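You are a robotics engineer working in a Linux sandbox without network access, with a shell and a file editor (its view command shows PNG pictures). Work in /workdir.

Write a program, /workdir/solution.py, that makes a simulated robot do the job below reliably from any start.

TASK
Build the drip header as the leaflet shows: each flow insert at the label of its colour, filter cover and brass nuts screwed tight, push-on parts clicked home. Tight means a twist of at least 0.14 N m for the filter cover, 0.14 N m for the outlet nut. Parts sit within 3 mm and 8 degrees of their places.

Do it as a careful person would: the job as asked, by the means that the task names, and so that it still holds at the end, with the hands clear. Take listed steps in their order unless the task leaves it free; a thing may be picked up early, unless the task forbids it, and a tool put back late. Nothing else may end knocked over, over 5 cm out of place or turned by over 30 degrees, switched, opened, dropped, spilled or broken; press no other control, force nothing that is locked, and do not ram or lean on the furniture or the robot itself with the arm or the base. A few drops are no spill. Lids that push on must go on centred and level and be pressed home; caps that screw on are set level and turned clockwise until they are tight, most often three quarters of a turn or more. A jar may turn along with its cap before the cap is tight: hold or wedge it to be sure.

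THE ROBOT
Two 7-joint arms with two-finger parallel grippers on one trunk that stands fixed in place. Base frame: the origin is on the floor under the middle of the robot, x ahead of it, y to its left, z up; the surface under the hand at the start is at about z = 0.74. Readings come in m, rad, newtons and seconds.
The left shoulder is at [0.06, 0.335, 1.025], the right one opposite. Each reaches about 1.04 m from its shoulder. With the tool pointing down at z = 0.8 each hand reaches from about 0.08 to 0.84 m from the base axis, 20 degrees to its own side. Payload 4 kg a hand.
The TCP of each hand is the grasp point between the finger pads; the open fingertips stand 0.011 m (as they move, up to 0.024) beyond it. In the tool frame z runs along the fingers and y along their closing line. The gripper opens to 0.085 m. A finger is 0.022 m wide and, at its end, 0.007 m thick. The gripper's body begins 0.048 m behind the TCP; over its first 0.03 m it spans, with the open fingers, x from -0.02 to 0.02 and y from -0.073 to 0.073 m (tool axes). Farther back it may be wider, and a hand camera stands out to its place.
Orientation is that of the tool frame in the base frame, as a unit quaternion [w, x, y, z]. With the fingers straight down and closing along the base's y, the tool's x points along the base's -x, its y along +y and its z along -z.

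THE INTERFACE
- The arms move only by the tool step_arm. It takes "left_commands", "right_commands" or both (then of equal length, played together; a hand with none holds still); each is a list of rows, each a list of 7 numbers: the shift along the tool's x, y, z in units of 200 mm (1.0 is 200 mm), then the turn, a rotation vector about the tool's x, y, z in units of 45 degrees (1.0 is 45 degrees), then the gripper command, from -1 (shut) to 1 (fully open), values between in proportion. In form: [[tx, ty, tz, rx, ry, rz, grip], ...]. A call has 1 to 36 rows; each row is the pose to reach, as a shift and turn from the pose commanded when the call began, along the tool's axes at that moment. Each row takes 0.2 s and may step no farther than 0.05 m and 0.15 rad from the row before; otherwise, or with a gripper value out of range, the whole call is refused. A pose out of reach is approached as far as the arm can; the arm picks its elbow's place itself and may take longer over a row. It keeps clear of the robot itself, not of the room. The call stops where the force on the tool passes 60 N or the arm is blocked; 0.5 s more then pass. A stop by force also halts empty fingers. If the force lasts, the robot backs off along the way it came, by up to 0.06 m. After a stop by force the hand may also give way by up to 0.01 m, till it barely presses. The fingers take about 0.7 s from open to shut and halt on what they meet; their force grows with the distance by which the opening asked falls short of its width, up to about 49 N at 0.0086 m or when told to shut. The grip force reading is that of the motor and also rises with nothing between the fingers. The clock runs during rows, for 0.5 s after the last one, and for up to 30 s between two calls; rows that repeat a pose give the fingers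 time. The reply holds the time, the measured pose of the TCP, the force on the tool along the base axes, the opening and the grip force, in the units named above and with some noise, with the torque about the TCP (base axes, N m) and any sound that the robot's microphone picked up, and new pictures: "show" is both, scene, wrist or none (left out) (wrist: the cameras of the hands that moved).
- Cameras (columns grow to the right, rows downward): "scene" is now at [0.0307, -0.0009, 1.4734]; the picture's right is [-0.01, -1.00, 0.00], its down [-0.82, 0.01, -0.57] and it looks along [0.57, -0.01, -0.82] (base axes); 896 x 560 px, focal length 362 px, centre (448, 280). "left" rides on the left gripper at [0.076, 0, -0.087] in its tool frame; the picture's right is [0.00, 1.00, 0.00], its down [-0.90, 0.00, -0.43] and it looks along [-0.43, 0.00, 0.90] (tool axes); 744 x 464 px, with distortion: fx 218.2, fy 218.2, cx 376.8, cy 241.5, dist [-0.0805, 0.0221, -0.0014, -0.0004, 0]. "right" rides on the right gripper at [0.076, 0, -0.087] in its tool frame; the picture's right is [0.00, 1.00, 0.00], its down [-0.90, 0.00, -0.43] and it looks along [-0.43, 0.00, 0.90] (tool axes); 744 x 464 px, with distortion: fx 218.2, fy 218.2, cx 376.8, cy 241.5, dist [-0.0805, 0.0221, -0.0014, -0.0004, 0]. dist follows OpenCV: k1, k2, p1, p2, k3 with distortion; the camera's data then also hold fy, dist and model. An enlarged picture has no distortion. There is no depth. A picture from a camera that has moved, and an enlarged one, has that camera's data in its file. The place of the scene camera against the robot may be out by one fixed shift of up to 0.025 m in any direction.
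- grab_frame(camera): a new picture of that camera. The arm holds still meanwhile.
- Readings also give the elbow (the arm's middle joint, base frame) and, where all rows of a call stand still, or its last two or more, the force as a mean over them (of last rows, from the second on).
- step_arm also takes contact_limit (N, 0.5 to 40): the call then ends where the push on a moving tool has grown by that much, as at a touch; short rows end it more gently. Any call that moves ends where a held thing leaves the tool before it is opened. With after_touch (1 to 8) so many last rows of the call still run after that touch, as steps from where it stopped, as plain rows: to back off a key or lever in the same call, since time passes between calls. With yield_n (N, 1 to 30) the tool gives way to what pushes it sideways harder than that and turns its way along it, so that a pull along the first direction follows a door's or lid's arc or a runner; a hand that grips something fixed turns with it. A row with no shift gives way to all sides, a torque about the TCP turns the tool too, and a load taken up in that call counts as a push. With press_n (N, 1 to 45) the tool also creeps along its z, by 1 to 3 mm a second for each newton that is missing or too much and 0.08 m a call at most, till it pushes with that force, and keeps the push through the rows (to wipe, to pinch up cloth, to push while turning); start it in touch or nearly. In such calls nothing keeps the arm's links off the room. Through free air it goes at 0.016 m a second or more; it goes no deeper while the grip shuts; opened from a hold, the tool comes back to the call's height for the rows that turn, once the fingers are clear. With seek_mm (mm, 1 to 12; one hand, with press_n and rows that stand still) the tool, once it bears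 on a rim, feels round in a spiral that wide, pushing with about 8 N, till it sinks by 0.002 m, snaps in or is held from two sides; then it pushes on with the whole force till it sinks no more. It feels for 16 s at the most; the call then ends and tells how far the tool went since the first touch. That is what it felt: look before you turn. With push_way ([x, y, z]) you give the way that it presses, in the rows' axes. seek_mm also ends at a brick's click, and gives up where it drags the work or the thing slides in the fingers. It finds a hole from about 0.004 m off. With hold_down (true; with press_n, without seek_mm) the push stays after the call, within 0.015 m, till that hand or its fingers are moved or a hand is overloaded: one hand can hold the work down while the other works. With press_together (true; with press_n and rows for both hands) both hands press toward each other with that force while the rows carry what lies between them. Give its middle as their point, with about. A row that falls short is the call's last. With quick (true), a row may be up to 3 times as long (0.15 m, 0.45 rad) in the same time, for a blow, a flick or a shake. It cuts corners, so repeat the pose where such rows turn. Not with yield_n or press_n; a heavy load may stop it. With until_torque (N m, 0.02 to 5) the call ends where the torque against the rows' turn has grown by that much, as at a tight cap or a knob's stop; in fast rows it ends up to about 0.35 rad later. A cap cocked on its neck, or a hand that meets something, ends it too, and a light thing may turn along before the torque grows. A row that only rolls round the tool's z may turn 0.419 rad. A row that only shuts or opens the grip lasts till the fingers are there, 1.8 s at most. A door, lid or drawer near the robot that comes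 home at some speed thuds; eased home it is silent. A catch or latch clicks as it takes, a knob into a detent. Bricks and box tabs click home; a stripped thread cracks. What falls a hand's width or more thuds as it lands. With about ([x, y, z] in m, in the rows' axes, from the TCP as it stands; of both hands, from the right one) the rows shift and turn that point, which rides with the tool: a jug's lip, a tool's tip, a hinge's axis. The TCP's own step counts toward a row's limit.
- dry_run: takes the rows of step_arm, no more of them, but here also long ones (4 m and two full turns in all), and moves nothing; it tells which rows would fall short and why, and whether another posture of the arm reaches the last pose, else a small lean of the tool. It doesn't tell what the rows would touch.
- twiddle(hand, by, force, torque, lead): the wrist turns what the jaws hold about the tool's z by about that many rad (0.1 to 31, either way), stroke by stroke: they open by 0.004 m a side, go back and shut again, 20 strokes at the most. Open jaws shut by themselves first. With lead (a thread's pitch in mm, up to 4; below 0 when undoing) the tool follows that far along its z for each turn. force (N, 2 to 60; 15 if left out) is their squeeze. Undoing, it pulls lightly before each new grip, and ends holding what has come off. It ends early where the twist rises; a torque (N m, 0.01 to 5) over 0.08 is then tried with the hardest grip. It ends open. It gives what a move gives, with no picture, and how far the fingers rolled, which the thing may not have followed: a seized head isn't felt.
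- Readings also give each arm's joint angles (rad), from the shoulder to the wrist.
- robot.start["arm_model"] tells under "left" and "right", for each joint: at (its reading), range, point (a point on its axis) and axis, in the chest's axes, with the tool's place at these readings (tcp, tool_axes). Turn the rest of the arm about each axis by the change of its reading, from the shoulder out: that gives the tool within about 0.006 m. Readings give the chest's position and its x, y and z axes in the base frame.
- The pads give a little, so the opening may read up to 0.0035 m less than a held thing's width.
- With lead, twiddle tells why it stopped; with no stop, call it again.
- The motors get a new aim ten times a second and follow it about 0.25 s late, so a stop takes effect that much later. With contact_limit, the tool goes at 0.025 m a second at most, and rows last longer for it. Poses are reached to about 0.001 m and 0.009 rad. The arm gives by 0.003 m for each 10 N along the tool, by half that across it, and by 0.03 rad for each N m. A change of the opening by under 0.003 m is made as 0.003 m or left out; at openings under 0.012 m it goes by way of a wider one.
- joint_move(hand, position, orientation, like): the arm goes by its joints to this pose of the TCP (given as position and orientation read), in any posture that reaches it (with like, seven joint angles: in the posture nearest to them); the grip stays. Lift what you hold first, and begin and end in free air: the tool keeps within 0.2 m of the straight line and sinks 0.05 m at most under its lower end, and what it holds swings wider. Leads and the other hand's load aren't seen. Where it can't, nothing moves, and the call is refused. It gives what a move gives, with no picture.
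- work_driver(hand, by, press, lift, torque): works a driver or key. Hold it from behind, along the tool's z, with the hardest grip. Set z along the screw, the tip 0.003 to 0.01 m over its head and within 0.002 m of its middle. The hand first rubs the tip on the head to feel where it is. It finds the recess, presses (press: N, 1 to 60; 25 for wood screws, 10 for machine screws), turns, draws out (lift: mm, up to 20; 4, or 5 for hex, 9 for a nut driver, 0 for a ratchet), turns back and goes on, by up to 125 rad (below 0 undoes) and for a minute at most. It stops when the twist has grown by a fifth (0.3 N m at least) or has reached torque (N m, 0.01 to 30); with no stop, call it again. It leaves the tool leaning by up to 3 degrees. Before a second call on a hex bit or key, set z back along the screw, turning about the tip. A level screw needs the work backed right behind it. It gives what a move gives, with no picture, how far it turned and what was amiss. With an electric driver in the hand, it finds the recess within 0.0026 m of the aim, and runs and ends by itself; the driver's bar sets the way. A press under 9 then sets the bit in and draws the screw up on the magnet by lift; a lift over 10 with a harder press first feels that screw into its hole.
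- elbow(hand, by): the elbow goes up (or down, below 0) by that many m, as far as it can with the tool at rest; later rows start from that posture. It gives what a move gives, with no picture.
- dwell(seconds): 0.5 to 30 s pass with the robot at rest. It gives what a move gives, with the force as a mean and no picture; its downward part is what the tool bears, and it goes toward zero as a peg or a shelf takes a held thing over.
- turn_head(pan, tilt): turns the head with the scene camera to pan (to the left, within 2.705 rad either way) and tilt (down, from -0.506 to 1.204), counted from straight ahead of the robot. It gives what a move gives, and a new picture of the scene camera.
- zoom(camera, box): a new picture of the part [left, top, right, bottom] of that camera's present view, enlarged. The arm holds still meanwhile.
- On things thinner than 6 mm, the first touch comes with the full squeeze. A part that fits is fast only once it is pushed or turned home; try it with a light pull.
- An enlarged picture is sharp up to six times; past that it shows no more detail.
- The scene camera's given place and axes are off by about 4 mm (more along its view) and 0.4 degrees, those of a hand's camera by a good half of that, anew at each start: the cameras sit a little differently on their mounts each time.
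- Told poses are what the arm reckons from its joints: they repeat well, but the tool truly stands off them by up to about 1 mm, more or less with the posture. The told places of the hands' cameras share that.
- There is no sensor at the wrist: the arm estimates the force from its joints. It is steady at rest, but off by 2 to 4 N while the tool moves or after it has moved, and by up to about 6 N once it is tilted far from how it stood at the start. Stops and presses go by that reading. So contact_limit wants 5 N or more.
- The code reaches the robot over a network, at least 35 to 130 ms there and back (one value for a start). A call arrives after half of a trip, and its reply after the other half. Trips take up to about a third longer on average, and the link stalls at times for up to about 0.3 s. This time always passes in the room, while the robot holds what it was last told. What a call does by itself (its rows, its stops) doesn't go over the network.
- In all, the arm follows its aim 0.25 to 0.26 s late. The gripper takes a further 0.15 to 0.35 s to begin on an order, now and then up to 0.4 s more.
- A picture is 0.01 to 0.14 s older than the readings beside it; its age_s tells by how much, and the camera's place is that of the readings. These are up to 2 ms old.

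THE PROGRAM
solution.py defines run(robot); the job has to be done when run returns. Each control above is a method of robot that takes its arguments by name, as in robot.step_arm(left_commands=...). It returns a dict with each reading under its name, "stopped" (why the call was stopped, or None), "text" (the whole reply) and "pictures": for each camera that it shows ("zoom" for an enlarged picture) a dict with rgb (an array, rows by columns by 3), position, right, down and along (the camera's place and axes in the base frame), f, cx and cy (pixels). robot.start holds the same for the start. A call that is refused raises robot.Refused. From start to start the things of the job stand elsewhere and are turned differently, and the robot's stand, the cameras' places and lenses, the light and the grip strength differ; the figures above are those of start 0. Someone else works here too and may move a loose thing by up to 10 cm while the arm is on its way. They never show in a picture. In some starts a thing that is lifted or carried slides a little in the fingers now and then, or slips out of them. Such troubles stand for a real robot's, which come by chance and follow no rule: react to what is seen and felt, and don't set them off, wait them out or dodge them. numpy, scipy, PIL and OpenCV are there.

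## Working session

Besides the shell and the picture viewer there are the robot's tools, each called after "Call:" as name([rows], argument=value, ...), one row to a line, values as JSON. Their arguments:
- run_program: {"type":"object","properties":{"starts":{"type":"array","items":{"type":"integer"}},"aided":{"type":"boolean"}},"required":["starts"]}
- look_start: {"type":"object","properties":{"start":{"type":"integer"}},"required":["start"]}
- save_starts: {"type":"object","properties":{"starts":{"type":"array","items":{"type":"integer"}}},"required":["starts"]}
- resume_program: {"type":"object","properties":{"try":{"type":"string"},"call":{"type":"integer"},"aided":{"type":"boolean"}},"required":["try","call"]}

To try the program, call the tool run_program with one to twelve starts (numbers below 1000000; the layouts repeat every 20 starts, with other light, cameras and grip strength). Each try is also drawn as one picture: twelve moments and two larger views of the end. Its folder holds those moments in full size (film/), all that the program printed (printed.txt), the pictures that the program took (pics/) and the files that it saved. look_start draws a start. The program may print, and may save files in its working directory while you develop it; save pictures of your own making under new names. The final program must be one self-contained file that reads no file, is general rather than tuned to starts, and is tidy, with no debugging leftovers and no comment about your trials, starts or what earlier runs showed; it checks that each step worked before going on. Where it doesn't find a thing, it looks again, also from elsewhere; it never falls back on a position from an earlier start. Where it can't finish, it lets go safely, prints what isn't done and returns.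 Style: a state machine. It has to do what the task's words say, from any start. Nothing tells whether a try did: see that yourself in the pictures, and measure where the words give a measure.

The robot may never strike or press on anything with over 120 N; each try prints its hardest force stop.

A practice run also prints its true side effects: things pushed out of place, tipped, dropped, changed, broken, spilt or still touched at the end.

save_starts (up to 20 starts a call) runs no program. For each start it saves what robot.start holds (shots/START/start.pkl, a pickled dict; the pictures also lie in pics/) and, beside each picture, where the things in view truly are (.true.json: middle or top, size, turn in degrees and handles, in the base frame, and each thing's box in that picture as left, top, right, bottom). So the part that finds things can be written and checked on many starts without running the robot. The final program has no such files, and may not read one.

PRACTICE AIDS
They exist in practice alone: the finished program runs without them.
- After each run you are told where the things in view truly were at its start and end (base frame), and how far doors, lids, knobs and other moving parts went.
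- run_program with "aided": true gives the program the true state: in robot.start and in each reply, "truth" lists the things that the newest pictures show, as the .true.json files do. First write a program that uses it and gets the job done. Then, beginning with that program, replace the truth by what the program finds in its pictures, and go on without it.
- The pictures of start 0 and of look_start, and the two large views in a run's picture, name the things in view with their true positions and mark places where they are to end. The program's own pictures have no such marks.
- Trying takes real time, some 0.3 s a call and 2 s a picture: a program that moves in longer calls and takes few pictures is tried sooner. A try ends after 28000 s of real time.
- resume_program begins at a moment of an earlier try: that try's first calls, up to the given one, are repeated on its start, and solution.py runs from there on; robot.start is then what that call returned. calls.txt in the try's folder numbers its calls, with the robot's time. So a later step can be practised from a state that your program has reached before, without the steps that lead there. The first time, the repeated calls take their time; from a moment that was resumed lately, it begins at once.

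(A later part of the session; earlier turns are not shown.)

```bash
cd /workdir && sed -n 1,520p solution.py
```

```text
"""Builds the drip header as its leaflet shows.

The header and the loose parts are found by fitting solid models to the colours and edges in the pictures.
A planner chooses hand and hold for each part, with stops on the mat where a part has to be stood up or passed
to the other hand. The state machine in Job fits the parts in the leaflet's order and checks each of them.
"""
import copy
import itertools
import math
import re
from collections import Counter
from dataclasses import dataclass, field, replace
from enum import Enum, auto
from functools import cached_property, lru_cache

import cv2
import numpy as np
from scipy.spatial.transform import Rotation

MM = 0.001
TABLE_Z = 0.74
UP = np.array([0.0, 0.0, 1.0])
HANDS = ("left", "right")


class Trouble(Exception):
    """A step did not go as planned."""


# A picture or a plan that cannot be worked out is a trouble like any other.
TROUBLES = (Trouble, ValueError, IndexError, cv2.error)


# ---------------------------------------------------------------- geometry

def norm(v):
    return np.linalg.norm(v, axis=-1)


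def unit(v):
    return v / np.maximum(norm(v), 1e-12)[..., None]


def dot(a, b):
    return np.sum(a * b, axis=-1)


def angle(a, b):
    """The angle between unit vectors, in degrees."""
    return np.degrees(np.arccos(np.clip(dot(a, b), -1.0, 1.0)))


def heading(degrees):
    """The level unit vector that points this many degrees left of straight ahead."""
    a = np.radians(degrees)
    return np.stack([np.cos(a), np.sin(a), np.zeros_like(a)], axis=-1)


def leaning(yaw, lean):
    """The unit vector that leans from upright toward this heading."""
    return math.sin(math.radians(lean)) * heading(yaw) + math.cos(math.radians(lean)) * UP


def bearing(v):
    return np.degrees(np.arctan2(v[..., 1], v[..., 0]))


def wrap(degrees):
    return (degrees + 180.0) % 360.0 - 180.0


def turn(rotation_vector):
    return Rotation.from_rotvec(rotation_vector).as_matrix()


def across(axis):
    """Two unit vectors square to the axis and to each other."""
    first = unit(np.cross(UP if abs(axis[2]) < 0.9 else [0.0, 1.0, 0.0], axis))
    return first, np.cross(axis, first)


def circle(count):
    """Unit vectors evenly round the z axis."""
    return heading(np.arange(count) * 360.0 / count)


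def box_points(low, high, spacing):
    """Points on the faces of a box."""
    ticks = [np.linspace(a, b, int(np.ceil((b - a) / spacing)) + 1) for a, b in zip(low, high)]
    grid = np.stack(np.meshgrid(*ticks), axis=-1).reshape(-1, 3)
    return grid[np.any(np.isclose(grid, low) | np.isclose(grid, high), axis=1)]


def within(corners, points):
    """How far the points lie inside a level convex polygon."""
    inward = unit(np.cross(UP, np.roll(corners, -1, axis=0) - corners))
    inward *= np.sign(dot(inward, corners.mean(axis=0) - corners))[:, None]
    return np.min(points @ inward.T - dot(corners, inward), axis=-1)


@dataclass(frozen=True, eq=False)
class Frame:
    """A place p and three axes (columns)."""
    p: np.ndarray
    axes: np.ndarray = field(default_factory=lambda: np.eye(3))

    @staticmethod
    def along(p, axis):
        """A frame whose z is this axis."""
        return Frame(np.asarray(p, float), np.column_stack([*across(axis), axis]))

    @staticmethod
    def level(p, yaw):
        return Frame(np.asarray(p, float), turn(math.radians(yaw) * UP))

    @property
    def z(self):
        return self.axes[:, 2]

    def to_base(self, points):
        return self.p + points @ self.axes.T

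    def to_local(self, points):
        return (points - self.p) @ self.axes

    def __matmul__(self, other):
        return Frame(self.to_base(other.p), self.axes @ other.axes)

    @property
    def inverse(self):
        return Frame(-self.p @ self.axes, self.axes.T)

    def shifted(self, by):
        return Frame(self.p + by, self.axes)

    def raised(self, by):
        return self.shifted(by * UP)

    def turned(self, rotation_vector, about):
        rotation = turn(rotation_vector)
        return Frame(about + rotation @ (self.p - about), rotation @ self.axes)


# ---------------------------------------------------------------- solids

class Lathe:
    """A solid of revolution round its z axis.

    The outline runs from the foot to the top as (height, radius, colour up to the next point), in mm.
    """

    def __init__(self, *outline):
        self.s, self.r = MM * np.array([point[:2] for point in outline], float).T
        self.colours = np.array([point[2] for point in outline[:-1]])
        self.low, self.high, self.radius = self.s.min(), self.s.max(), self.r.max()
        self.corners = box_points((-self.radius, -self.radius, self.low),
                                  (self.radius, self.radius, self.high), 1.0)

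    def cast(self, origin, rays):
        """How far each ray runs before it meets the solid, and the face that it meets."""
        depth, face = np.full(len(rays), np.inf), np.zeros(len(rays), int)
        a, b, c = dot(rays[:, :2], rays[:, :2]), rays[:, :2] @ origin[:2], origin[:2] @ origin[:2]
        rise = rays[:, 2] + 1e-12
        for k, (s0, s1, r0, r1) in enumerate(zip(self.s, self.s[1:], self.r, self.r[1:])):
            if s0 == s1:
                t = (s0 - origin[2]) / rise
                square = (a * t + 2.0 * b) * t + c
                hit = (square - r0 * r0) * (square - r1 * r1) <= 0.0
            else:
                slope = (r1 - r0) / (s1 - s0)
                start = r0 + slope * (origin[2] - s0)
                qa, qb = a - (slope * rise) ** 2 + 1e-12, b - slope * start * rise
                root = qb * qb - qa * (c - start * start)
                t = (-qb - np.sign(s1 - s0) * np.sqrt(np.maximum(root, 0.0))) / qa
                s = origin[2] + t * rise
                hit = (root > 0.0) & ((s - s0) * (s - s1) <= 0.0)
            hit &= (t > 0.0) & (t < depth)
            depth[hit], face[hit] = t[hit], k
        return depth, face

    def edges(self, origin, spacing):
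        """Points on the rims and on the outline as seen from origin, with their tangents."""
        points, tangents = [], []
        for s, r in zip(self.s, self.r):
            spokes = circle(int(2.0 * np.pi * r / spacing) + 8 * (r > 0.0))
            points.append(r * spokes + s * UP)
            tangents.append(np.cross(UP, spokes))
        for s0, s1, r0, r1 in zip(self.s, self.s[1:], self.r, self.r[1:]):
            if s1 - s0 < spacing:
                continue
            cosine = (r0 + (r1 - r0) / (s1 - s0) * (origin[2] - s0)) / (norm(origin[:2]) + 1e-9)
            share = shares(s1 - s0, spacing)
            for side in (-1.0, 1.0) if abs(cosine) < 0.95 else ():
                spoke = heading(bearing(origin) + side * math.degrees(math.acos(cosine)))
                run = (r1 - r0) * spoke + (s1 - s0) * UP
                points.append(r0 * spoke + s0 * UP + share * run)
                tangents.append(np.tile(unit(run), (len(share), 1)))
        return np.vstack(points), np.vstack(tangents)

    @cached_property
    def drums(self):
        """Cylinders (foot, top, radius) that together enclose the solid."""
        walls = [(s0, s1, max(r0, r1))
                 for s0, s1, r0, r1 in zip(self.s, self.s[1:], self.r, self.r[1:]) if s1 > s0]
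        drums = [list(walls[0])]
        for s0, s1, r in walls[1:]:
            if abs(r - drums[-1][2]) < 1.0 * MM:
                drums[-1][1:] = max(s1, drums[-1][1]), max(r, drums[-1][2])
            else:
                drums.append([s0, s1, r])
        return drums

    def gap(self, points):
        """The distance of each point from the solid; below zero inside it."""
        radius = np.hypot(points[:, 0], points[:, 1])
        return np.min([outside(np.column_stack([radius - r, np.abs(points[:, 2] - (s0 + s1) / 2.0)
                                                - (s1 - s0) / 2.0]))
                       for s0, s1, r in self.drums], axis=0)

    @cached_property
    def skin(self):
        """Points all over the outside."""
        return np.vstack([r * circle(20) + s * UP for s0, s1, r in self.drums
                          for s in np.linspace(s0, s1, int((s1 - s0) / 0.008) + 2)])


class Block:
    """A box between two corners, in mm."""

    def __init__(self, low, high, colour):
        self.low, self.high = MM * np.array(low, float), MM * np.array(high, float)
        self.colours = np.full(3, colour)
        self.corners = np.array(list(itertools.product(*zip(self.low, self.high))))

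    def cast(self, origin, rays):
        first, second = (self.low - origin) / (rays + 1e-12), (self.high - origin) / (rays + 1e-12)
        entries = np.minimum(first, second)
        entry, leave = entries.max(axis=1), np.maximum(first, second).min(axis=1)
        return np.where((entry < leave) & (entry > 0.0), entry, np.inf), entries.argmax(axis=1)

    def edges(self, origin, spacing):
        points, tangents = [], []
        for a, b in itertools.combinations(self.corners, 2):
            if np.count_nonzero(b - a) == 1 and norm(b - a) > 3.0 * spacing:
                points.append(a + shares(norm(b - a), 2.0 * spacing) * (b - a))
                tangents.append(np.tile(unit(b - a), (len(points[-1]), 1)))
        return np.vstack(points), np.vstack(tangents)

    def gap(self, points):
        return outside(np.maximum(self.low - points, points - self.high))


def shares(length, spacing):
    count = int(length / spacing)
    return (np.arange(count)[:, None] + 0.5) / count


def outside(excess):
    return norm(np.maximum(excess, 0.0)) + np.minimum(excess.max(axis=1), 0.0)


@dataclass(frozen=True, eq=False)
class Solid:
    """A shape at its place. Only exact ones are traced in pictures."""
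    shape: object
    frame: Frame
    exact: bool = True

    def carried(self, frame):
        return Solid(self.shape, frame @ self.frame, self.exact)

    @cached_property
    def corners(self):
        return self.frame.to_base(self.shape.corners)

    @cached_property
    def ball(self):
        middle = self.corners.mean(axis=0)
        return middle, norm(self.corners[0] - middle)

    def cast(self, origin, rays):
        return self.shape.cast(self.frame.to_local(origin), rays @ self.frame.axes)


def cast(solids, origin, rays):
    """For each ray: how far it runs, the solid (-1: none) and face that it meets, and the colour."""
    depth = np.full(len(rays), np.inf)
    which, face, colour = np.full((3, len(rays)), -1)
    for k, solid in enumerate(solids):
        toward, radius = solid.ball[0] - origin, solid.ball[1]
        near = np.flatnonzero((rays @ toward) ** 2 > toward @ toward - radius * radius)
        if len(near):
            run, met = solid.cast(origin, rays[near])
            first = run < depth[near]
            near, met = near[first], met[first]
            depth[near], which[near], face[near] = run[first], k, met
            colour[near] = solid.shape.colours[met]
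    return depth, which, face, colour


def clearance(points, solids, most=0.02):
    """The least distance between the points and the solids, counted up to `most`."""
    low, high = points.min(axis=0) - most, points.max(axis=0) + most
    for solid in solids:
        own_low, own_high = solid.corners.min(axis=0), solid.corners.max(axis=0)
        if np.all(own_low < high) and np.all(own_high > low):
            near = points[np.all((points > own_low - most) & (points < own_high + most), axis=1)]
            if len(near):
                most = min(most, solid.shape.gap(solid.frame.to_local(near)).min())
                if most < 0.0:
                    break
    return most


# ---------------------------------------------------------------- the things of the job

(MAT, WOOD, DARK, HOLE, DEEP, WHITE, GLASS, GREY, STEEL, BRASS, RED, PURPLE,
 BLUE, YELLOW, GREEN, ORANGE, BLACK) = range(17)
LABEL_COLOURS = {"blue": BLUE, "yellow": YELLOW, "green": GREEN, "orange": ORANGE}
DROP, CLICK, SCREW = "drop in", "click home", "screw tight"


@dataclass(frozen=True, eq=False)
class Kind:
    """A kind of loose thing."""
    name: str
    shape: object
    colour: int                 # the colour by which it is noticed
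    joint: str = None
    hold: tuple = None          # the stretch of its height, in mm, that the pads may take
    leans: tuple = (0, 90, 180)  # how far its axis leans in the ways it can rest, the likeliest first
    rough: float = 0.25 * MM    # how far its true outline strays from the shape
    even: bool = False          # its outline is the same end for end
    mark: tuple = None          # a dark middle on one end: is it the top, radii in and beside it (mm)
    spare_hold: tuple = None    # a second stretch for the pads, if the first is out of reach
    holes: tuple = ()           # where a rack has holes, in mm along it

    @cached_property
    def solids(self):
        mouth = Lathe((0, 6.8, DEEP), (0.1, 6.8, DEEP), (0.1, 0))
        return [Solid(self.shape, spot(0, 0))] + [Solid(mouth, spot(x, 0, self.height / MM), False)
                                                  for x in self.holes]

    @property
    def height(self):
        return self.shape.corners[:, 2].max()

    @property
    def middle(self):
        return self.height / 2.0 * UP

    @property
    def width(self):
        return 2.0 * self.shape.radius


SCREEN = Kind("filter screen", Lathe(
    (0, 0, RED), (0, 10.5, RED), (0.7, 10.8, RED), (16, 10.8, GREY), (50, 10.8, RED),
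    (65.3, 10.8, RED), (66, 10.5, RED), (66, 0)), RED, DROP, (20, 66), (0, 90), even=True)
CARTRIDGE = Kind("pressure cartridge", Lathe(
    (0, 0, WHITE), (0, 8.7, WHITE), (0.4, 8.9, WHITE), (4.8, 8.9, DARK), (6.1, 8.9, WHITE),
    (29.4, 8.9, DARK), (30.7, 8.9, WHITE), (35.6, 8.9, WHITE), (36, 8.7, WHITE), (36, 0)),
    WHITE, DROP, (0, 36), (0, 90), even=True)
CAP = Kind("cartridge cap", Lathe(
    (38, 0, DEEP), (38, 14.8, DEEP), (0, 14.8, PURPLE), (0, 17.7, PURPLE), (40.5, 17.7, PURPLE),
    (42, 16.7, PURPLE), (42, 0)), PURPLE, CLICK, (0, 41), (90, 0, 180), rough=0.4 * MM, even=True,
    mark=(False, 8.0, 16.2))
COVER = Kind("filter cover", Lathe(
    (69, 0, GLASS), (69, 21, GLASS), (0, 21, GLASS), (0, 24.9, DARK), (15.7, 24.9, DARK),
    (15.7, 24.4, GLASS), (72.2, 24.4, GLASS), (72.2, 0)),
    GLASS, SCREW, (16, 72), (90, 0, 180), rough=0.5 * MM)
VENT = Kind("air vent", Lathe(
    (0, 0, WHITE), (0, 5.6, WHITE), (0.8, 6.4, WHITE), (15, 6.4, WHITE), (15, 11, WHITE),
    (37, 11, DARK), (37, 12.9, DARK), (43, 12.9, BLACK), (44.9, 11.4, BLACK), (44.9, 0)),
    WHITE, CLICK, (37, 44), (85, 0, 180), spare_hold=(15, 34))
GAUGE = Kind("pressure gauge", Lathe(
    (0, 0, BRASS), (0, 5, BRASS), (14, 5, BRASS), (14, 9, BRASS), (24, 9, STEEL), (24, 20.8, STEEL),
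    (40, 20.8, GREY), (41.2, 19.9, WHITE), (41.2, 0)), WHITE, CLICK, (24, 40), (0, 56, 90, 180))
WHEEL = Kind("handwheel", Lathe(
    (12, 0, HOLE), (12, 4.4, HOLE), (0, 4.4, RED), (0, 13.2, RED), (12.4, 13.2, RED), (17, 11.6, RED),
    (17, 0)), RED, CLICK, (0, 15), rough=0.9 * MM, even=True, mark=(False, 2.0, 8.0))
NUT = Kind("brass nut", Lathe(
    (35, 0, DEEP), (35, 12, DEEP), (0, 12, BRASS), (0, 14.2, BRASS), (36.4, 14.2, BRASS),
    (38, 13.1, BRASS), (38, 4.1, BRASS), (50, 4.1, BRASS), (56, 2.9, BRASS), (56, 0)),
    BRASS, SCREW, (0, 37), (90, 0), rough=0.4 * MM)
INSERTS = {colour: Kind(f"{name} flow insert", Lathe(
    (0, 0, colour), (0, 6.1, colour), (0.5, 6.3, colour), (31.5, 6.3, colour), (32, 6.1, colour),
    (32, 1.5, DARK), (32, 0)), colour, DROP, (0, 32), even=True, mark=(True, 0.5, 4.0))
    for name, colour in LABEL_COLOURS.items()}
RACKS = (Kind("long rack", Block((-89.5, -20, 0), (89.5, 20, 19.7), WOOD), WOOD, leans=(),
              holes=(-66, -22, 22, 66)),
         Kind("short rack", Block((-55, -25, 0), (55, 25, 21.8), WOOD), WOOD, leans=(), holes=(-32, 32)))
HOLE_DEPTH, SOCKET_DEPTH = 14.0 * MM, 13.0 * MM
THREAD_PITCH, THREAD_TURNS = 2.0 * MM, 3.0
BOARD_TOP = 12.0

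# The header, in mm: from the middle of its row of outlets, x runs to the back and y to the left.
OUTLETS_Y = (90, 30, -30, -90)
STEMS_X, MAIN_X = 52, 98
FILTER_Y, CARTRIDGE_Y, GAUGE_Y, VENT_Y = 185, 125, 0, -120
BOARD = Block((-43.7, -149.3, 0), (132, 239.3, BOARD_TOP), WOOD)


def spot(x, y, z=0.0):
    return Frame(MM * np.array([x, y, z], float))


def label_block(colour):
    return Block((-41, -25, BOARD_TOP), (-21, 25, BOARD_TOP + 0.1), colour)


@lru_cache
def header_solids(labels=()):
    """The bare header on its board, with the labels of these colours."""
    def socket(radius, shoulder, neck, top, bore, colour=DARK, inside=HOLE):
        body = [(shoulder, radius, colour), (shoulder, neck, colour)] if neck < radius else []
        return Lathe((BOARD_TOP, radius, colour), *body, (top, neck, colour), (top, bore, inside),
                     (top - 13, bore, inside), (top - 13, 0))

    outlet, branch = socket(14.4, 43.8, 10.5, 57.1, 7), Lathe((5, 9.7, DARK), (MAIN_X, 9.7))
    valve = Lathe((BOARD_TOP, 13, DARK), (47.8, 13, DARK), (47.8, 4, BRASS), (58.9, 4, BRASS),
                  (59.9, 3, BRASS), (59.9, 0))
    main = Lathe((-140, 0, DARK), (-140, 13.6, DARK), (215, 13.6, BRASS), (215, 16.7, BRASS),
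                 (236.3, 16.7, BRASS), (236.3, 0))
    solids = [Solid(BOARD, spot(0, 0)),
              Solid(Block((-12, 120, BOARD_TOP), (24, 220, BOARD_TOP + 0.1), WHITE), spot(0, 0)),
              Solid(main, Frame.along(spot(MAIN_X, 0, 30).p, heading(90.0))),
              Solid(socket(24.9, 51.9, 19, 64.9, 11.4), spot(MAIN_X, FILTER_Y)),
              Solid(socket(17.9, 49.8, 13.5, 63.1, 9.4), spot(MAIN_X, CARTRIDGE_Y)),
              Solid(socket(10.9, 0, 10.9, 63.2, 5.4, BRASS, DEEP), spot(MAIN_X, GAUGE_Y)),
              Solid(socket(11.9, 0, 11.9, 63.2, 6.9), spot(MAIN_X, VENT_Y))]
    for y in OUTLETS_Y:
        solids += [Solid(outlet, spot(0, y)), Solid(valve, spot(STEMS_X, y)),
                   Solid(branch, Frame.along(spot(0, y, 28.2).p, heading(0.0)))]
    solids += [Solid(Block((-17, -4.5, BOARD_TOP), (17, 4.5, 48), GREY), spot(MAIN_X, y), False)
               for y in (155, 60, -60)]
    return solids + [Solid(label_block(colour), spot(0, y)) for y, colour in zip(OUTLETS_Y, labels)]


@dataclass(eq=False)
class Seat:
    """Where a part belongs: the place of its foot on the header."""
    kind: Kind
    foot: Frame
    done: bool = False
    fast: bool = False          # its part has clicked home or been turned tight


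def leaflet_steps(labels):
    """The seats in the leaflet's order, given the labels' colours from the left."""
    return [Seat(SCREEN, spot(MAIN_X, FILTER_Y, 52)), Seat(CARTRIDGE, spot(MAIN_X, CARTRIDGE_Y, 50)),
            Seat(CAP, spot(MAIN_X, CARTRIDGE_Y, 50)), Seat(COVER, spot(MAIN_X, FILTER_Y, 52)),
            Seat(VENT, spot(MAIN_X, VENT_Y, 49)), Seat(GAUGE, spot(MAIN_X, GAUGE_Y, 49)),
            *(Seat(WHEEL, spot(STEMS_X, y, 47.8)) for y in OUTLETS_Y),
            *(Seat(INSERTS[colour], spot(0, y, 44)) for y, colour in zip(OUTLETS_Y, labels)),
            *(Seat(NUT, spot(0, y, 44)) for y in OUTLETS_Y)]


@dataclass(eq=False)
class Thing:
    """A loose thing where it was last seen."""
    kind: Kind
    frame: Frame
    sure: bool = True           # no other way of lying would have looked the same
    seen_in: object = None      # the view that it was found in

    @property
    def solid(self):
        return Solid(self.kind.shape, self.frame)

    @property
    def solids(self):
        return [solid.carried(self.frame) for solid in self.kind.solids]

    @property
    def middle(self):
        return self.frame.to_base(self.kind.middle)

    @property
    def lean(self):
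        return angle(self.frame.z, UP)

    def turn_over(self):
        self.frame = self.frame.turned(np.pi * self.frame.axes[:, 0], self.middle)


def resting(kind, xy, yaw, lean, floor):
    """The frame of a thing that rests on this floor with its middle over xy."""
    frame = Frame.along(np.zeros(3), leaning(yaw, lean)) if lean else Frame.level(np.zeros(3), yaw)
    foot = np.array([*xy[:2], 0.0]) - frame.to_base(kind.middle) * [1.0, 1.0, 0.0]
    return frame.shifted(foot).raised(floor - underside(kind, frame))


def underside(kind, frame):
    """The height of the thing's lowest point."""
    if not kind.leans:
        return frame.p[2]
    return frame.p[2] + np.min(kind.shape.s * frame.z[2] - kind.shape.r * norm(frame.z[:2]))


# ---------------------------------------------------------------- pictures

MAT_RGB = np.array([107.0, 130.0, 115.0])
# For each colour one or more clusters: middle and spread of (ln r/g, ln b/g, ln brightness).
SHADES = {
    MAT: [(-0.17, -0.12, -0.1, 0.03, 0.03, 0.2), (-0.15, -0.11, -0.6, 0.04, 0.04, 0.3)],
    WOOD: [(0.19, -0.36, 0.2, 0.04, 0.06, 0.3), (0.15, -0.4, -0.5, 0.07, 0.1, 0.4)],
    DARK: [(-0.03, 0.01, -0.85, 0.04, 0.05, 0.32)],
    BLACK: [(-0.03, 0.01, -0.85, 0.04, 0.05, 0.32), (-0.06, -0.07, -1.5, 0.045, 0.06, 0.3)],
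    HOLE: [(-0.04, 0.04, -1.5, 0.05, 0.06, 0.4)],
    DEEP: [(0.42, 0.58, -0.8, 0.1, 0.15, 0.3), (0.55, -1.0, -0.8, 0.2, 0.3, 0.5)],
    WHITE: [(-0.01, -0.04, 0.5, 0.03, 0.045, 0.16), (-0.03, -0.07, -0.05, 0.035, 0.045, 0.25)],
    GLASS: [(-0.05, -0.025, 0.15, 0.03, 0.03, 0.15), (-0.1, -0.06, 0.0, 0.025, 0.025, 0.14)],
    GREY: [(-0.04, -0.03, -0.15, 0.05, 0.06, 0.35)],
    STEEL: [(-0.14, -0.08, -0.3, 0.035, 0.04, 0.25), (-0.02, -0.02, 0.2, 0.05, 0.07, 0.35),
            (0.1, -0.12, -0.15, 0.12, 0.1, 0.35)],
    BRASS: [(0.2, -0.78, 0.05, 0.06, 0.14, 0.4), (0.35, -1.1, -0.2, 0.1, 0.25, 0.45),
            (0.08, -0.45, 0.6, 0.05, 0.16, 0.15), (0.06, -0.85, -0.45, 0.08, 0.2, 0.35)],
    RED: [(0.93, -0.07, 0.05, 0.16, 0.07, 0.38)],
    PURPLE: [(0.41, 0.65, 0.03, 0.06, 0.1, 0.28)],
```

```bash
cd /workdir && sed -n 521,1080p solution.py
```

```text
    BLUE: [(-0.43, 0.52, 0.05, 0.1, 0.11, 0.38)],
    YELLOW: [(0.13, -1.2, 0.3, 0.05, 0.26, 0.3)],
    GREEN: [(-0.65, -0.44, -0.1, 0.13, 0.09, 0.35)],
    ORANGE: [(0.63, -0.6, 0.3, 0.09, 0.18, 0.35)]}
ANY_COLOUR = -3.0


def shade(rgb):
    """The ratios of red and blue to green and the brightness against the mat's, as logarithms."""
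    red, green, blue = np.moveaxis(np.log(rgb + 8.0), -1, 0)
    return np.stack([red - green, blue - green, np.maximum(np.maximum(red, green), blue) - 4.93], -1)


def likeness(shades, colour):
    """The log likelihood of the shades under this colour."""
    best = None
    for cluster in np.array(SHADES[colour], np.float32):
        misfit = np.square((shades - cluster[:3]) / cluster[3:]) @ np.ones(3, np.float32)
        value = -np.log(cluster[3:].prod() * 16.0) - 5.5 * np.log1p(misfit / 8.0)
        best = value if best is None else np.maximum(best, value)
    return best


def joined(tiles):
    """One picture from equally enlarged tiles that a camera took from one place."""
    middles = np.array([[tile["cx"], tile["cy"]] for tile in tiles])
    corners = np.round(middles.max(axis=0) - middles).astype(int)
    height, width = tiles[0]["rgb"].shape[:2]
    rgb = np.zeros((corners[:, 1].max() + height, corners[:, 0].max() + width, 3), np.uint8)
    for tile, (left, top) in zip(tiles, corners):
        rgb[top:top + height, left:left + width] = tile["rgb"]
    return {**tiles[0], "rgb": rgb, "cx": middles[:, 0].max(), "cy": middles[:, 1].max()}


def camera_frame(picture):
    axes = np.array([picture[k] for k in ("right", "down", "along")], float).T
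    return Frame(np.array(picture["position"], float), Rotation.from_matrix(axes).as_matrix())


class Camera:
    """What is known of one camera: its error on the mount, and how it sees the green mat."""

    def __init__(self):
        self.mount = Frame(np.zeros(3))
        self.mat = MAT_RGB

    def balanced(self, rgb):
        """The picture in the colours that it would have if the mat looked as usual."""
        pixels = rgb[::4, ::4].reshape(-1, 3).astype(np.float32)
        red, blue, light = shade(pixels).T
        green = (red < -0.07) & (red > -0.5) & (red + blue < -0.14) & (blue > -0.35) & (light > -0.7)
        if green.mean() > 0.2:
            self.mat = np.median(pixels[green & (light >= np.median(light[green]))], axis=0)
        return rgb * (MAT_RGB / self.mat).astype(np.float32)


@dataclass(eq=False)
class View:
    """An enlarged picture, the camera's place as it was told, and the hand that is in the way."""
    rgb: np.ndarray
    f: float
    middle: np.ndarray
    told: Frame
    camera: Camera
    hand: list = field(default_factory=list)

    @staticmethod
    def of(picture, camera, hand=()):
        return View(camera.balanced(picture["rgb"]), picture["f"],
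                    np.array([picture["cx"], picture["cy"]]) - 0.5, camera_frame(picture), camera, list(hand))

    def coarse(self, point, grain):
        """The view with pixels of about this size at the point."""
        factor = max(int(round(self.scale(point) * grain)), 1)
        height, width = np.array(self.rgb.shape[:2]) // factor
        rgb = cv2.resize(self.rgb[:height * factor, :width * factor], (int(width), int(height)),
                         interpolation=cv2.INTER_AREA)
        return replace(self, rgb=rgb, f=self.f / factor, middle=(self.middle + 0.5) / factor - 0.5)

    def cut(self, window):
        return replace(self, rgb=self.rgb[window], middle=self.middle - [window[1].start, window[0].start])

    @property
    def size(self):
        return np.array(self.rgb.shape[1::-1])

    @property
    def eye(self):
        return self.told @ self.camera.mount

    def project(self, points):
        local = self.eye.to_local(points)
        return self.middle + self.f * local[..., :2] / np.maximum(local[..., 2:], 0.01)

    def scale(self, points):
        """Pixels to the metre at these points."""
        return self.f / np.maximum(self.eye.to_local(points)[..., 2], 0.01)

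    def rays(self, pixels):
        level = (pixels - self.middle) / self.f
        return unit(np.concatenate([level, np.ones_like(level[..., :1])], -1) @ self.eye.axes.T)

    def on_level(self, pixels, z):
        """Where the pixels' rays meet this height."""
        rays = self.rays(pixels)
        return self.eye.p + rays * (z - self.eye.p[2]) / np.minimum(rays[..., 2:], -0.05)

    def shows(self, pixels, margin=0.0):
        return np.all((pixels >= margin) & (pixels <= self.size - 1 - margin), axis=-1)

    def sample(self, pixels):
        """The colours at rows of pixels."""
        return cv2.remap(self.rgb, pixels.astype(np.float32), None, cv2.INTER_LINEAR,
                         borderMode=cv2.BORDER_REPLICATE)

    def window(self, points, margin=0):
        """The rows and columns of the picture that hold these points."""
        pixels = self.project(points)
        low = np.clip(np.floor(pixels.min(axis=0)) - margin, 0, self.size).astype(int)
        high = np.clip(np.ceil(pixels.max(axis=0)) + margin + 1, 0, self.size).astype(int)
        return np.s_[low[1]:high[1], low[0]:high[0]]

    def pixels(self, window):
        return np.moveaxis(np.mgrid[window][::-1], 0, -1).astype(float)

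    def inside(self, corners):
        """Which pixels look at a level convex polygon, or at what stands on it."""
        step = 8
        rows, columns = self.rgb.shape[:2]
        points = self.on_level(self.pixels(np.s_[0:rows:step, 0:columns:step]) + step / 2.0, corners[0, 2])
        depth = cv2.resize(within(corners, points), None, fx=step, fy=step)
        return depth[:rows, :columns] > 0.005

    def outline(self, solid, window):
        """The depth and colour (-1: none) that a solid gives to a window of the picture."""
        pixels = self.pixels(window)
        depth, face = solid.cast(self.eye.p, self.rays(pixels.reshape(-1, 2)))
        colour = np.where(np.isfinite(depth), solid.shape.colours[face], -1)
        return depth.reshape(pixels.shape[:2]), colour.reshape(pixels.shape[:2])

    def draw(self, solids):
        """The depth and colour (-1: none) that the solids give to the whole picture."""
        depths, colours = np.full(self.size[::-1], np.inf), np.full(self.size[::-1], -1)
        for solid in solids:
            window = self.window(solid.corners)
            if depths[window].size:
                depth, colour = self.outline(solid, window)
                front = depth < depths[window]
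                depths[window][front], colours[window][front] = depth[front], colour[front]
        return depths, colours


# ---------------------------------------------------------------- fitting solids to edges

class Trace:
    """The visible edges of some solids, each point with the picture's edges that cross its normal."""

    def __init__(self, view, solids, others, span, spacing, near=None):
        self.view, origin = view, view.eye.p
        points, tangents, owner = self._edge_points(solids, spacing)
        keep = view.shows(view.project(points), 3.0)
        if near is not None:
            keep &= norm(points - near[0]) < near[1]
        points, tangents, owner = points[keep], tangents[keep], owner[keep]
        side = 0.3 * MM * unit(np.cross(points - origin, tangents))
        both = np.vstack([points + side, points - side]) - origin
        depth, which, face, colour = (
            values.reshape(2, -1) for values in cast([*solids, *others, *view.hand], origin, unit(both)))
        inner, index = np.argmin(np.where(which == owner, depth, np.inf), axis=0), np.arange(len(owner))
        keep = ((depth.min(axis=0) > norm(points - origin) - 4.0 * MM) & (which[inner, index] == owner)
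                & ((which[0] != which[1]) | (face[0] != face[1])))
        self.source = np.flatnonzero(keep)
        self.points = points[keep]
        self.pixels = view.project(self.points)
        along = unit(view.project(self.points + 1e-4 * tangents[keep]) - self.pixels)
        outward = view.project(self.points + side[keep] * (2 * inner[keep, None] - 1)) - self.pixels
        self.normals = along[:, ::-1] * [1.0, -1.0]
        self.normals *= np.sign(dot(self.normals, outward))[:, None]
        self.scale = view.scale(self.points)
        inside, beyond = colour[inner, index][keep], np.maximum(colour[1 - inner, index][keep], MAT)
        self.telling = inside != beyond
        self.offsets = self.strength = np.zeros((0, 1))
        if len(self.points):
            self._measure(along, inside, beyond, int(span * self.scale.mean()) + 6)

    def _edge_points(self, solids, spacing):
        lists = [[np.zeros((0, 3)), np.zeros((0, 3)), np.zeros(0, int)]]
        for k, solid in enumerate(solids):
            if solid.exact:
                points, tangents = solid.shape.edges(solid.frame.to_local(self.view.eye.p), spacing)
                lists.append([solid.frame.to_base(points), tangents @ solid.frame.axes.T,
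                              np.full(len(points), k)])
        return [np.concatenate(column) for column in zip(*lists)]

    def _measure(self, along, inside, beyond, reach):
        steps = np.arange(-reach, reach + 1)
        line = self.pixels[:, None] + steps[:, None] * self.normals[:, None]
        rgb = np.mean([self.view.sample(line + k * along[:, None]) for k in (-1.0, 0.0, 1.0)], axis=0)
        shades, own, other = shade(rgb), np.zeros(line.shape[:2]), np.zeros(line.shape[:2])
        for colour in set(inside) | set(beyond):
            own[inside == colour] = likeness(shades[inside == colour], colour)
            other[beyond == colour] = likeness(shades[beyond == colour], colour)
        within = 1.0 / (1.0 + np.exp(other - own) + np.exp(ANY_COLOUR - own))
        agreement = (within[:, :-6] + within[:, 1:-5]) * (2.0 - within[:, 5:-1] - within[:, 6:]) / 4.0
        slope = norm(rgb[:, 2:] - rgb[:, :-2])
        before, peak, after = slope[:, 1:-3], slope[:, 2:-2], slope[:, 3:-1]
        contrast = peak ** 2 / (peak ** 2 + (6.0 + 0.06 * norm(rgb[:, 3:-3])) ** 2)
        self.strength = (contrast * np.where(self.telling[:, None], 0.1 + 0.9 * agreement, 0.2)
                         * ((peak > before) & (peak >= after) & self.view.shows(line[:, 3:-3])))
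        bend = np.minimum(before - 2.0 * peak + after, -1e-6)
        self.offsets = steps[3:-3] + np.clip(0.5 * (before - after) / bend, -0.5, 0.5)

    def rates(self, twists, about):
        """How fast each point moves along its normal, in pixels, with each twist (shift, turn)."""
        motion = twists[:, None, :3] + np.cross(twists[:, None, 3:], self.points - about)
        return dot(self.view.project(self.points + 1e-3 * motion) - self.pixels, self.normals).T * 1e3

    def pull(self, moved, width):
        """Where the picture's edges near the moved points lie, and how firmly each point is held."""
        width = np.maximum(width * self.scale, 0.8)[:, None]
        weights = self.strength * np.exp(-0.5 * ((self.offsets - moved[:, None]) / width) ** 2)
        total = weights.sum(axis=1)
        return dot(weights, self.offsets) / (total + 1e-9), np.minimum(total, 1.0)


def freedom(shifts=(), turns=()):
    """Twists from the shifts (m) and turns (rad) that are to be expected."""
    return np.array([[*v, 0.0, 0.0, 0.0] for v in shifts] + [[0.0, 0.0, 0.0, *v] for v in turns]
                    ).reshape(-1, 6)


def fit(solids, frame, twists, views, others=(), span=3.0 * MM, near=None, mount=freedom(),
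        spacing=1.5 * MM, rough=0.25 * MM):
    """Moves a body of solids by the twists until its edges lie on those of the pictures.

    Twists in `mount` also move the views' camera on its mount. Gives the body's new frame and
    the share of its edges that was found.
    """
    camera, count = views[0].camera, len(twists)
    x = np.zeros(count + len(mount))
    about = near[0] if near else frame.to_base(np.mean([solid.ball[0] for solid in solids], axis=0))
    start, first_mount, found = frame, camera.mount, 0.0
    for reach in np.maximum([span, span / 3.0, MM], 2.5 * rough):
        placed = [solid.carried(frame) for solid in solids]
        traces = [Trace(view, placed, others, reach, spacing, near) for view in views]
        traces = [trace for trace in traces if len(trace.points)]
        if sum(trace.telling.sum() for trace in traces) < 10:
            return start, 0.0
        rates = np.vstack([np.hstack([
            trace.rates(twists, about),
            -trace.rates((mount.reshape(-1, 3) @ trace.view.eye.axes.T).reshape(-1, 6),
                         trace.view.eye.p)]) for trace in traces])
        splits, step = np.cumsum([len(trace.points) for trace in traces])[:-1], np.zeros_like(x)
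        for width in np.geomspace(reach / 2.0, rough, 10):
            target, hold = np.hstack([trace.pull(moved, width) for trace, moved
                                      in zip(traces, np.split(rates @ step, splits))])
            weighted = rates.T * hold / (1.5 + (width * traces[0].scale.mean()) ** 2)
            step = np.linalg.solve(weighted @ rates + np.eye(len(x)), weighted @ target - x)
        x += step
        move, slip = x[:count] @ twists, x[count:] @ mount
        frame = start.turned(move[3:], about).shifted(move[:3])
        camera.mount = first_mount @ Frame(slip[:3], turn(slip[3:]))
        found = np.mean(hold[np.concatenate([trace.telling for trace in traces])] > 0.25)
    return frame, found


# ---------------------------------------------------------------- finding things

class Evidence:
    """What a picture shows that the known solids and the bare mat do not explain."""

    def __init__(self, view, known, mat=None):
        self.view, self.shades, self.mat = view, shade(view.rgb), mat
        self.depth, self.expected = view.draw(known)
        hand_depth = view.draw(view.hand)[0]
        self.open = cv2.dilate(np.isfinite(hand_depth).astype(np.uint8), np.ones((3, 3))) == 0
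        if mat is not None:
            self.open &= view.inside(mat)
        self.base = np.zeros(self.depth.shape, np.float32)
        self._expect(np.s_[:, :])

    def _expect(self, window):
        expected = np.maximum(self.expected[window], MAT)
        for colour in np.unique(expected):
            here = expected == colour
            self.base[window][here] = np.maximum(likeness(self.shades[window][here], colour), ANY_COLOUR)

    def add(self, solids):
        """Counts the solids among the known ones."""
        window = self.view.window(solids[0].corners)
        if self.depth[window].size:
            depth, colour = self.view.cut(window).draw(solids)
            front = depth < self.depth[window]
            self.depth[window][front], self.expected[window][front] = depth[front], colour[front]
            self._expect(window)

    def gain(self, colour, window):
        """For each pixel, from -1 to 1: how much better this colour explains it."""
        own, base = np.maximum(likeness(self.shades[window], colour), ANY_COLOUR), self.base[window]
        gain = np.tanh((own - base) / 3.0) - 0.4 * np.exp(ANY_COLOUR - np.maximum(own, base))
        if colour == GLASS and self.mat is not None:
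            gain = np.maximum(gain, -0.15)      # the mat may show through
        return (gain * self.open[window]).astype(np.float32)

    def support(self, solids):
        """The area (m2) that speaks for the solids, and that area as a share of what shows of them."""
        window = self.view.window(solids[0].corners)
        if not self.depth[window].size:
            return 0.0, 0.0
        depth, colours = self.view.cut(window).draw(solids)
        seen = (depth < self.depth[window] + 2.0 * MM) & self.open[window]
        total = sum(self.gain(colour, window)[seen & (colours == colour)].sum()
                    for colour in np.unique(colours[seen & (colours >= 0)]))
        area = total / self.view.scale(solids[0].ball[0]) ** 2
        return area, total / max(np.sum(seen & (colours >= 0)), 0.6 * np.sum(colours >= 0), 1)

    def hides(self, solid):
        """Whether known solids or the hand hide most of this solid."""
        window = self.view.window(solid.corners)
        if not self.depth[window].size:
            return True
        depth, colours = self.view.outline(solid, window)
        return np.sum((depth < self.depth[window]) & self.open[window]) < 0.5 * np.sum(colours >= 0)

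    def strange(self, point, radius):
        """The unexplained area (m2) round a point on the mat."""
        window = self.view.window(point + radius * circle(8))
        if not self.depth[window].size:
            return 0.0
        odd = (self.base[window] < -1.0) & self.open[window] & (self.expected[window] < 0)
        odd = cv2.morphologyEx(odd.astype(np.uint8), cv2.MORPH_OPEN, np.ones((7, 7)))
        return odd.sum() / self.view.scale(point) ** 2

    def patches(self, colour, least):
        """The unexplained patches of a colour with this area (m2) or more: (area, pixels)."""
        odd = self.open & (self.base < 0.5)
        mask = np.zeros(odd.shape, np.uint8)
        mask[odd] = likeness(self.shades[odd], colour) > np.maximum(self.base[odd] + 2.0, -1.5)
        mask = cv2.morphologyEx(mask, cv2.MORPH_CLOSE, np.ones((2, 2)))
        mask = cv2.morphologyEx(mask, cv2.MORPH_OPEN, np.ones((4, 4)))
        _, labels, stats, middles = cv2.connectedComponentsWithStats(mask)
        areas = stats[:, 4] / self.view.scale(self.view.on_level(middles, TABLE_Z + 0.02)) ** 2
        found = []
        for k in np.flatnonzero(areas[1:] >= least) + 1:
            left, top, width, height = stats[k, :4]
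            rows, columns = np.nonzero(labels[top:top + height, left:left + width] == k)
            found.append((areas[k], np.column_stack([columns + left, rows + top]).astype(float)))
        return sorted(found, key=lambda patch: -patch[0])

    def slide(self, bodies, reach):
        """For each body (a list of solids): the best shift in the picture, with its score."""
        corners = np.vstack([solid.corners for body in bodies for solid in body])
        reach = int(reach * self.view.scale(corners.mean(axis=0))) + 1
        window = self.view.window(corners)
        rows, columns = window
        if not self.depth[window].size:
            return [(-np.inf, np.zeros(2))] * len(bodies)
        wide = self.view.window(corners, reach)
        margins = ((reach - rows.start + wide[0].start, reach + rows.stop - wide[0].stop),
                   (reach - columns.start + wide[1].start, reach + columns.stop - wide[1].stop))
        gains, results, patch = {}, [], self.view.cut(window)
        for body in bodies:
            colours, scores = patch.draw(body)[1], np.zeros((2 * reach + 1,) * 2, np.float32)
            for colour in np.unique(colours[colours >= 0]):
                if colour not in gains:
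                    gains[colour] = np.pad(self.gain(colour, wide), margins)
                scores += cv2.matchTemplate(gains[colour], (colours == colour).astype(np.float32),
                                            cv2.TM_CCORR)
            _, best, _, place = cv2.minMaxLoc(scores)
            results.append((best, np.array(place) - float(reach)))
        return results


def solids_of(things):
    return [solid for thing in things for solid in thing.solids]


def thing_freedom(thing):
    """The ways in which a resting thing may be off its guessed place."""
    shifts = [(4 * MM, 0, 0), (0, 4 * MM, 0)]
    if not thing.kind.leans:
        return freedom(shifts, [0.1 * UP])
    if thing.lean < 1.0 or thing.lean > 179.0:
        return freedom([*shifts, 0.3 * MM * UP])
    return freedom([*shifts, 0.7 * MM * UP], [0.15 * UP, 0.04 * unit(np.cross(UP, thing.frame.z))])


def trace_thing(thing, views, others, span=3.0 * MM, twists=None):
    """Fits the thing to the edges in the views; gives the share of its edges that was found."""
    twists = thing_freedom(thing) if twists is None else twists
    near = [solid for solid in others if norm(solid.ball[0] - thing.middle) < solid.ball[1] + 0.15]
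    thing.frame, found = fit(thing.kind.solids, thing.frame, twists, views, near,
                             span, spacing=(1.2 if thing.kind.leans else 2.5) * MM,
                             rough=thing.kind.rough)
    return found


def tell_ends(thing, view, others):
    """Turns the thing end for end if its dark mark says so; tells whether an end showed clearly."""
    kind, toward = thing.kind, unit(view.eye.p - thing.middle)
    marked_top, inner, outer = kind.mark
    top_shows = toward @ thing.frame.z > 0.0
    rings = thing.frame.to_base(MM * np.array([inner, outer])[:, None, None] * circle(24)
                                + kind.height * top_shows * UP)
    runs = rings.reshape(-1, 3) - view.eye.p
    hidden = cast([*others, *view.hand], view.eye.p, unit(runs))[0] < norm(runs) - 2.0 * MM
    if abs(toward @ thing.frame.z) < 0.3 or hidden.mean() > 0.3:
        return False
    middle, rim = np.median(view.sample(view.project(rings)).max(axis=-1), axis=1)
    if (middle < 0.76 * rim) != (top_shows == marked_top):
        thing.turn_over()
    return abs(toward @ thing.frame.z) > 0.5 and not 0.68 * rim < middle < 0.84 * rim


def keep_ends(thing, earlier):
    """A thing that has not moved has its ends where they were known to be."""
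    for other in earlier:
        if (other.sure and not thing.sure and other.kind is thing.kind
                and norm(other.middle - thing.middle) < 0.012 and abs(other.frame.z @ thing.frame.z) > 0.95):
            thing.sure = True
            if other.frame.z @ thing.frame.z < 0.0:
                thing.turn_over()


class World:
    """What is known of the header, the leaflet and the loose things."""

    def __init__(self):
        self.header, self.labels = None, ()
        self.seats, self.things = [], []
        self.leaflet, self.mat = [], None

    # ------------------------------------------------------------ what stands where

    @property
    def seat(self):
        """The seat whose turn it is."""
        return next((seat for seat in self.seats if not seat.done), None)

    def place(self, seat):
        return self.header @ seat.foot

    def body(self):
        """The header with the parts that are on it, in its own frame."""
        return header_solids(self.labels) + [Solid(seat.kind.shape, seat.foot, False)
                                             for seat in self.seats if seat.done]

    def fixed(self):
        return [solid.carried(self.header) for solid in self.body()] + self.leaflet

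    def solids(self, without=None):
        return self.fixed() + solids_of(thing for thing in self.things if thing is not without)

    def loose(self, kind):
        return [thing for thing in self.things if thing.kind is kind]

    def seated(self, thing):
        """Whether the thing stands in or on the seat whose turn it is, if not yet fast."""
        if not self.seat or thing.kind is not self.seat.kind:
            return False
        offset = thing.frame.p - self.place(self.seat).p
        return thing.lean < 10.0 and norm(offset[:2]) < 3.0 * MM and abs(offset[2]) < 0.01

    def entry(self, seat):
        """How far above its seat a part is clear of the socket and of what stands in it."""
        return max([SOCKET_DEPTH, *(other.kind.height for other in self.seats
                                    if other.done and norm(other.foot.p - seat.foot.p) < MM)])

    def wanted(self):
        """How many things of each kind lie loose."""
        return Counter([*RACKS, *(seat.kind for seat in self.seats if not seat.done)])

    def hidden(self, thing, eye, hand=()):
        """The share of a part that other solids hide from an eye."""
        runs = thing.frame.to_base(thing.kind.shape.skin[::3]) - eye
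        free = cast([*self.solids(without=thing), *hand], eye, unit(runs))[0]
        return np.mean(free < thing.solid.cast(eye, unit(runs))[0].clip(max=norm(runs)) - MM)

    def on_mat(self, point, margin=0.0):
        return within(self.mat, point) > margin

    def floor(self, point, things):
        """The height of the mat, board or rack under this point."""
        probe = np.array([[*point[:2], TABLE_Z + 0.006]])
        for solid in [Solid(BOARD, self.header), *(thing.solid for thing in things if thing.kind in RACKS)]:
            if solid.shape.gap(solid.frame.to_local(probe))[0] < 0.0:
                return TABLE_Z + solid.shape.high[2]
        return TABLE_Z

    # ------------------------------------------------------------ the header and its surroundings

    def find_header(self, view, guess=None):
        """Finds the header in a view, near the guess or else at the largest patch of wood."""
        start = guess.p if guess else view.on_level(view.size / 2.0, TABLE_Z)
        evidence, body = Evidence(view.coarse(start, 3.0 * MM), []), header_solids(self.labels)
        if guess:
            frames = [guess]
        else:
            middles = [evidence.view.on_level(pixels.mean(axis=0), TABLE_Z)
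                       for _, pixels in evidence.patches(WOOD, 0.01)[:3]]
            frames = [Frame.level(middle, yaw) @ spot(-30, -60) for middle in middles
                      for yaw in range(-40, 41, 8)]
        if not frames:
            raise Trouble("the header was not seen")
        results = [evidence.slide([[solid.carried(frame) for solid in body]], 0.05 if guess else 0.16)[0]
                   for frame in frames]
        best = int(np.argmax([score for score, _ in results]))
        pixel = evidence.view.project(frames[best].p) + results[best][1]
        frame = Frame(evidence.view.on_level(pixel, TABLE_Z), frames[best].axes)
        twists = freedom(np.diag([0.01, 0.01, 0.02]), [0.1 * UP])
        for span in (12.0 * MM, 4.0 * MM):
            frame, found = fit(body, frame, twists, [view], span=span, spacing=3.0 * MM)
        if found < 0.4:
            raise Trouble("the header was not recognised")
        return frame

    def read_labels(self, view):
        """Notes which colour lies before which outlet."""
        face = MM * np.stack(np.meshgrid(np.linspace(-39, -23, 9), np.linspace(-23, 23, 24),
                                         [BOARD_TOP]), axis=-1).reshape(1, -1, 3)
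        shares_of = []
        for y in OUTLETS_Y:
            shades = shade(view.sample(view.project((self.header @ spot(0, y)).to_base(face))))
            shares_of.append({colour: np.mean(likeness(shades, colour) > -1.5)
                              for colour in LABEL_COLOURS.values()})
        labels = max(itertools.permutations(LABEL_COLOURS.values()),
                     key=lambda order: sum(share[colour] for share, colour in zip(shares_of, order)))
        if sorted(share[colour] for share, colour in zip(shares_of, labels))[1] < 0.15:
            raise Trouble("the labels could not be read")
        self.labels, self.seats = labels, leaflet_steps(labels)

    def find_surroundings(self, view):
        """Finds the mat's outline and puts a leaning wall where the leaflet stands."""
        self.leaflet = []
        evidence = Evidence(view.coarse(self.header.p, 2.5 * MM), self.fixed())
        green = cv2.morphologyEx(((evidence.expected < 0) & (evidence.base > 1.0)).astype(np.uint8),
                                 cv2.MORPH_OPEN, np.ones((7, 7)))
        _, labels, stats, _ = cv2.connectedComponentsWithStats(green)
        pixels = np.argwhere(labels == 1 + np.argmax(stats[1:, 4]))[:, ::-1].astype(float)
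        points = self.header.to_local(evidence.view.on_level(pixels, TABLE_Z))

        def border(axis, sign):
            strips = np.round(points[:, 1 - axis] / 0.03)
            ends = [np.max(sign * points[strips == strip, axis]) for strip in np.unique(strips)]
            return sign * (np.percentile(ends, 60) - 0.015)

        self.mat = self.header.to_base(np.array([[border(0, x), border(1, y), 0.0]
                                                 for x, y in ((-1, -1), (1, -1), (1, 1), (-1, 1))]))
        sheets = [evidence.view.on_level(pixels, TABLE_Z) for _, pixels in evidence.patches(WHITE, 0.003)]
        sheets = [points for points in sheets if self.header.to_local(points)[:, 0].min() > 0.1
                  and self.on_mat(points[np.argmin(points[:, 0])])]
        if sheets:
            points = np.vstack(sheets)

            def along_edge(yaw):
                ahead = points @ heading(yaw)
                return np.sum(ahead < ahead.min() + 0.012)

            frame = Frame.level(np.zeros(3), max(range(-40, 41, 2), key=along_edge))
            local = frame.to_local(points) / MM
```

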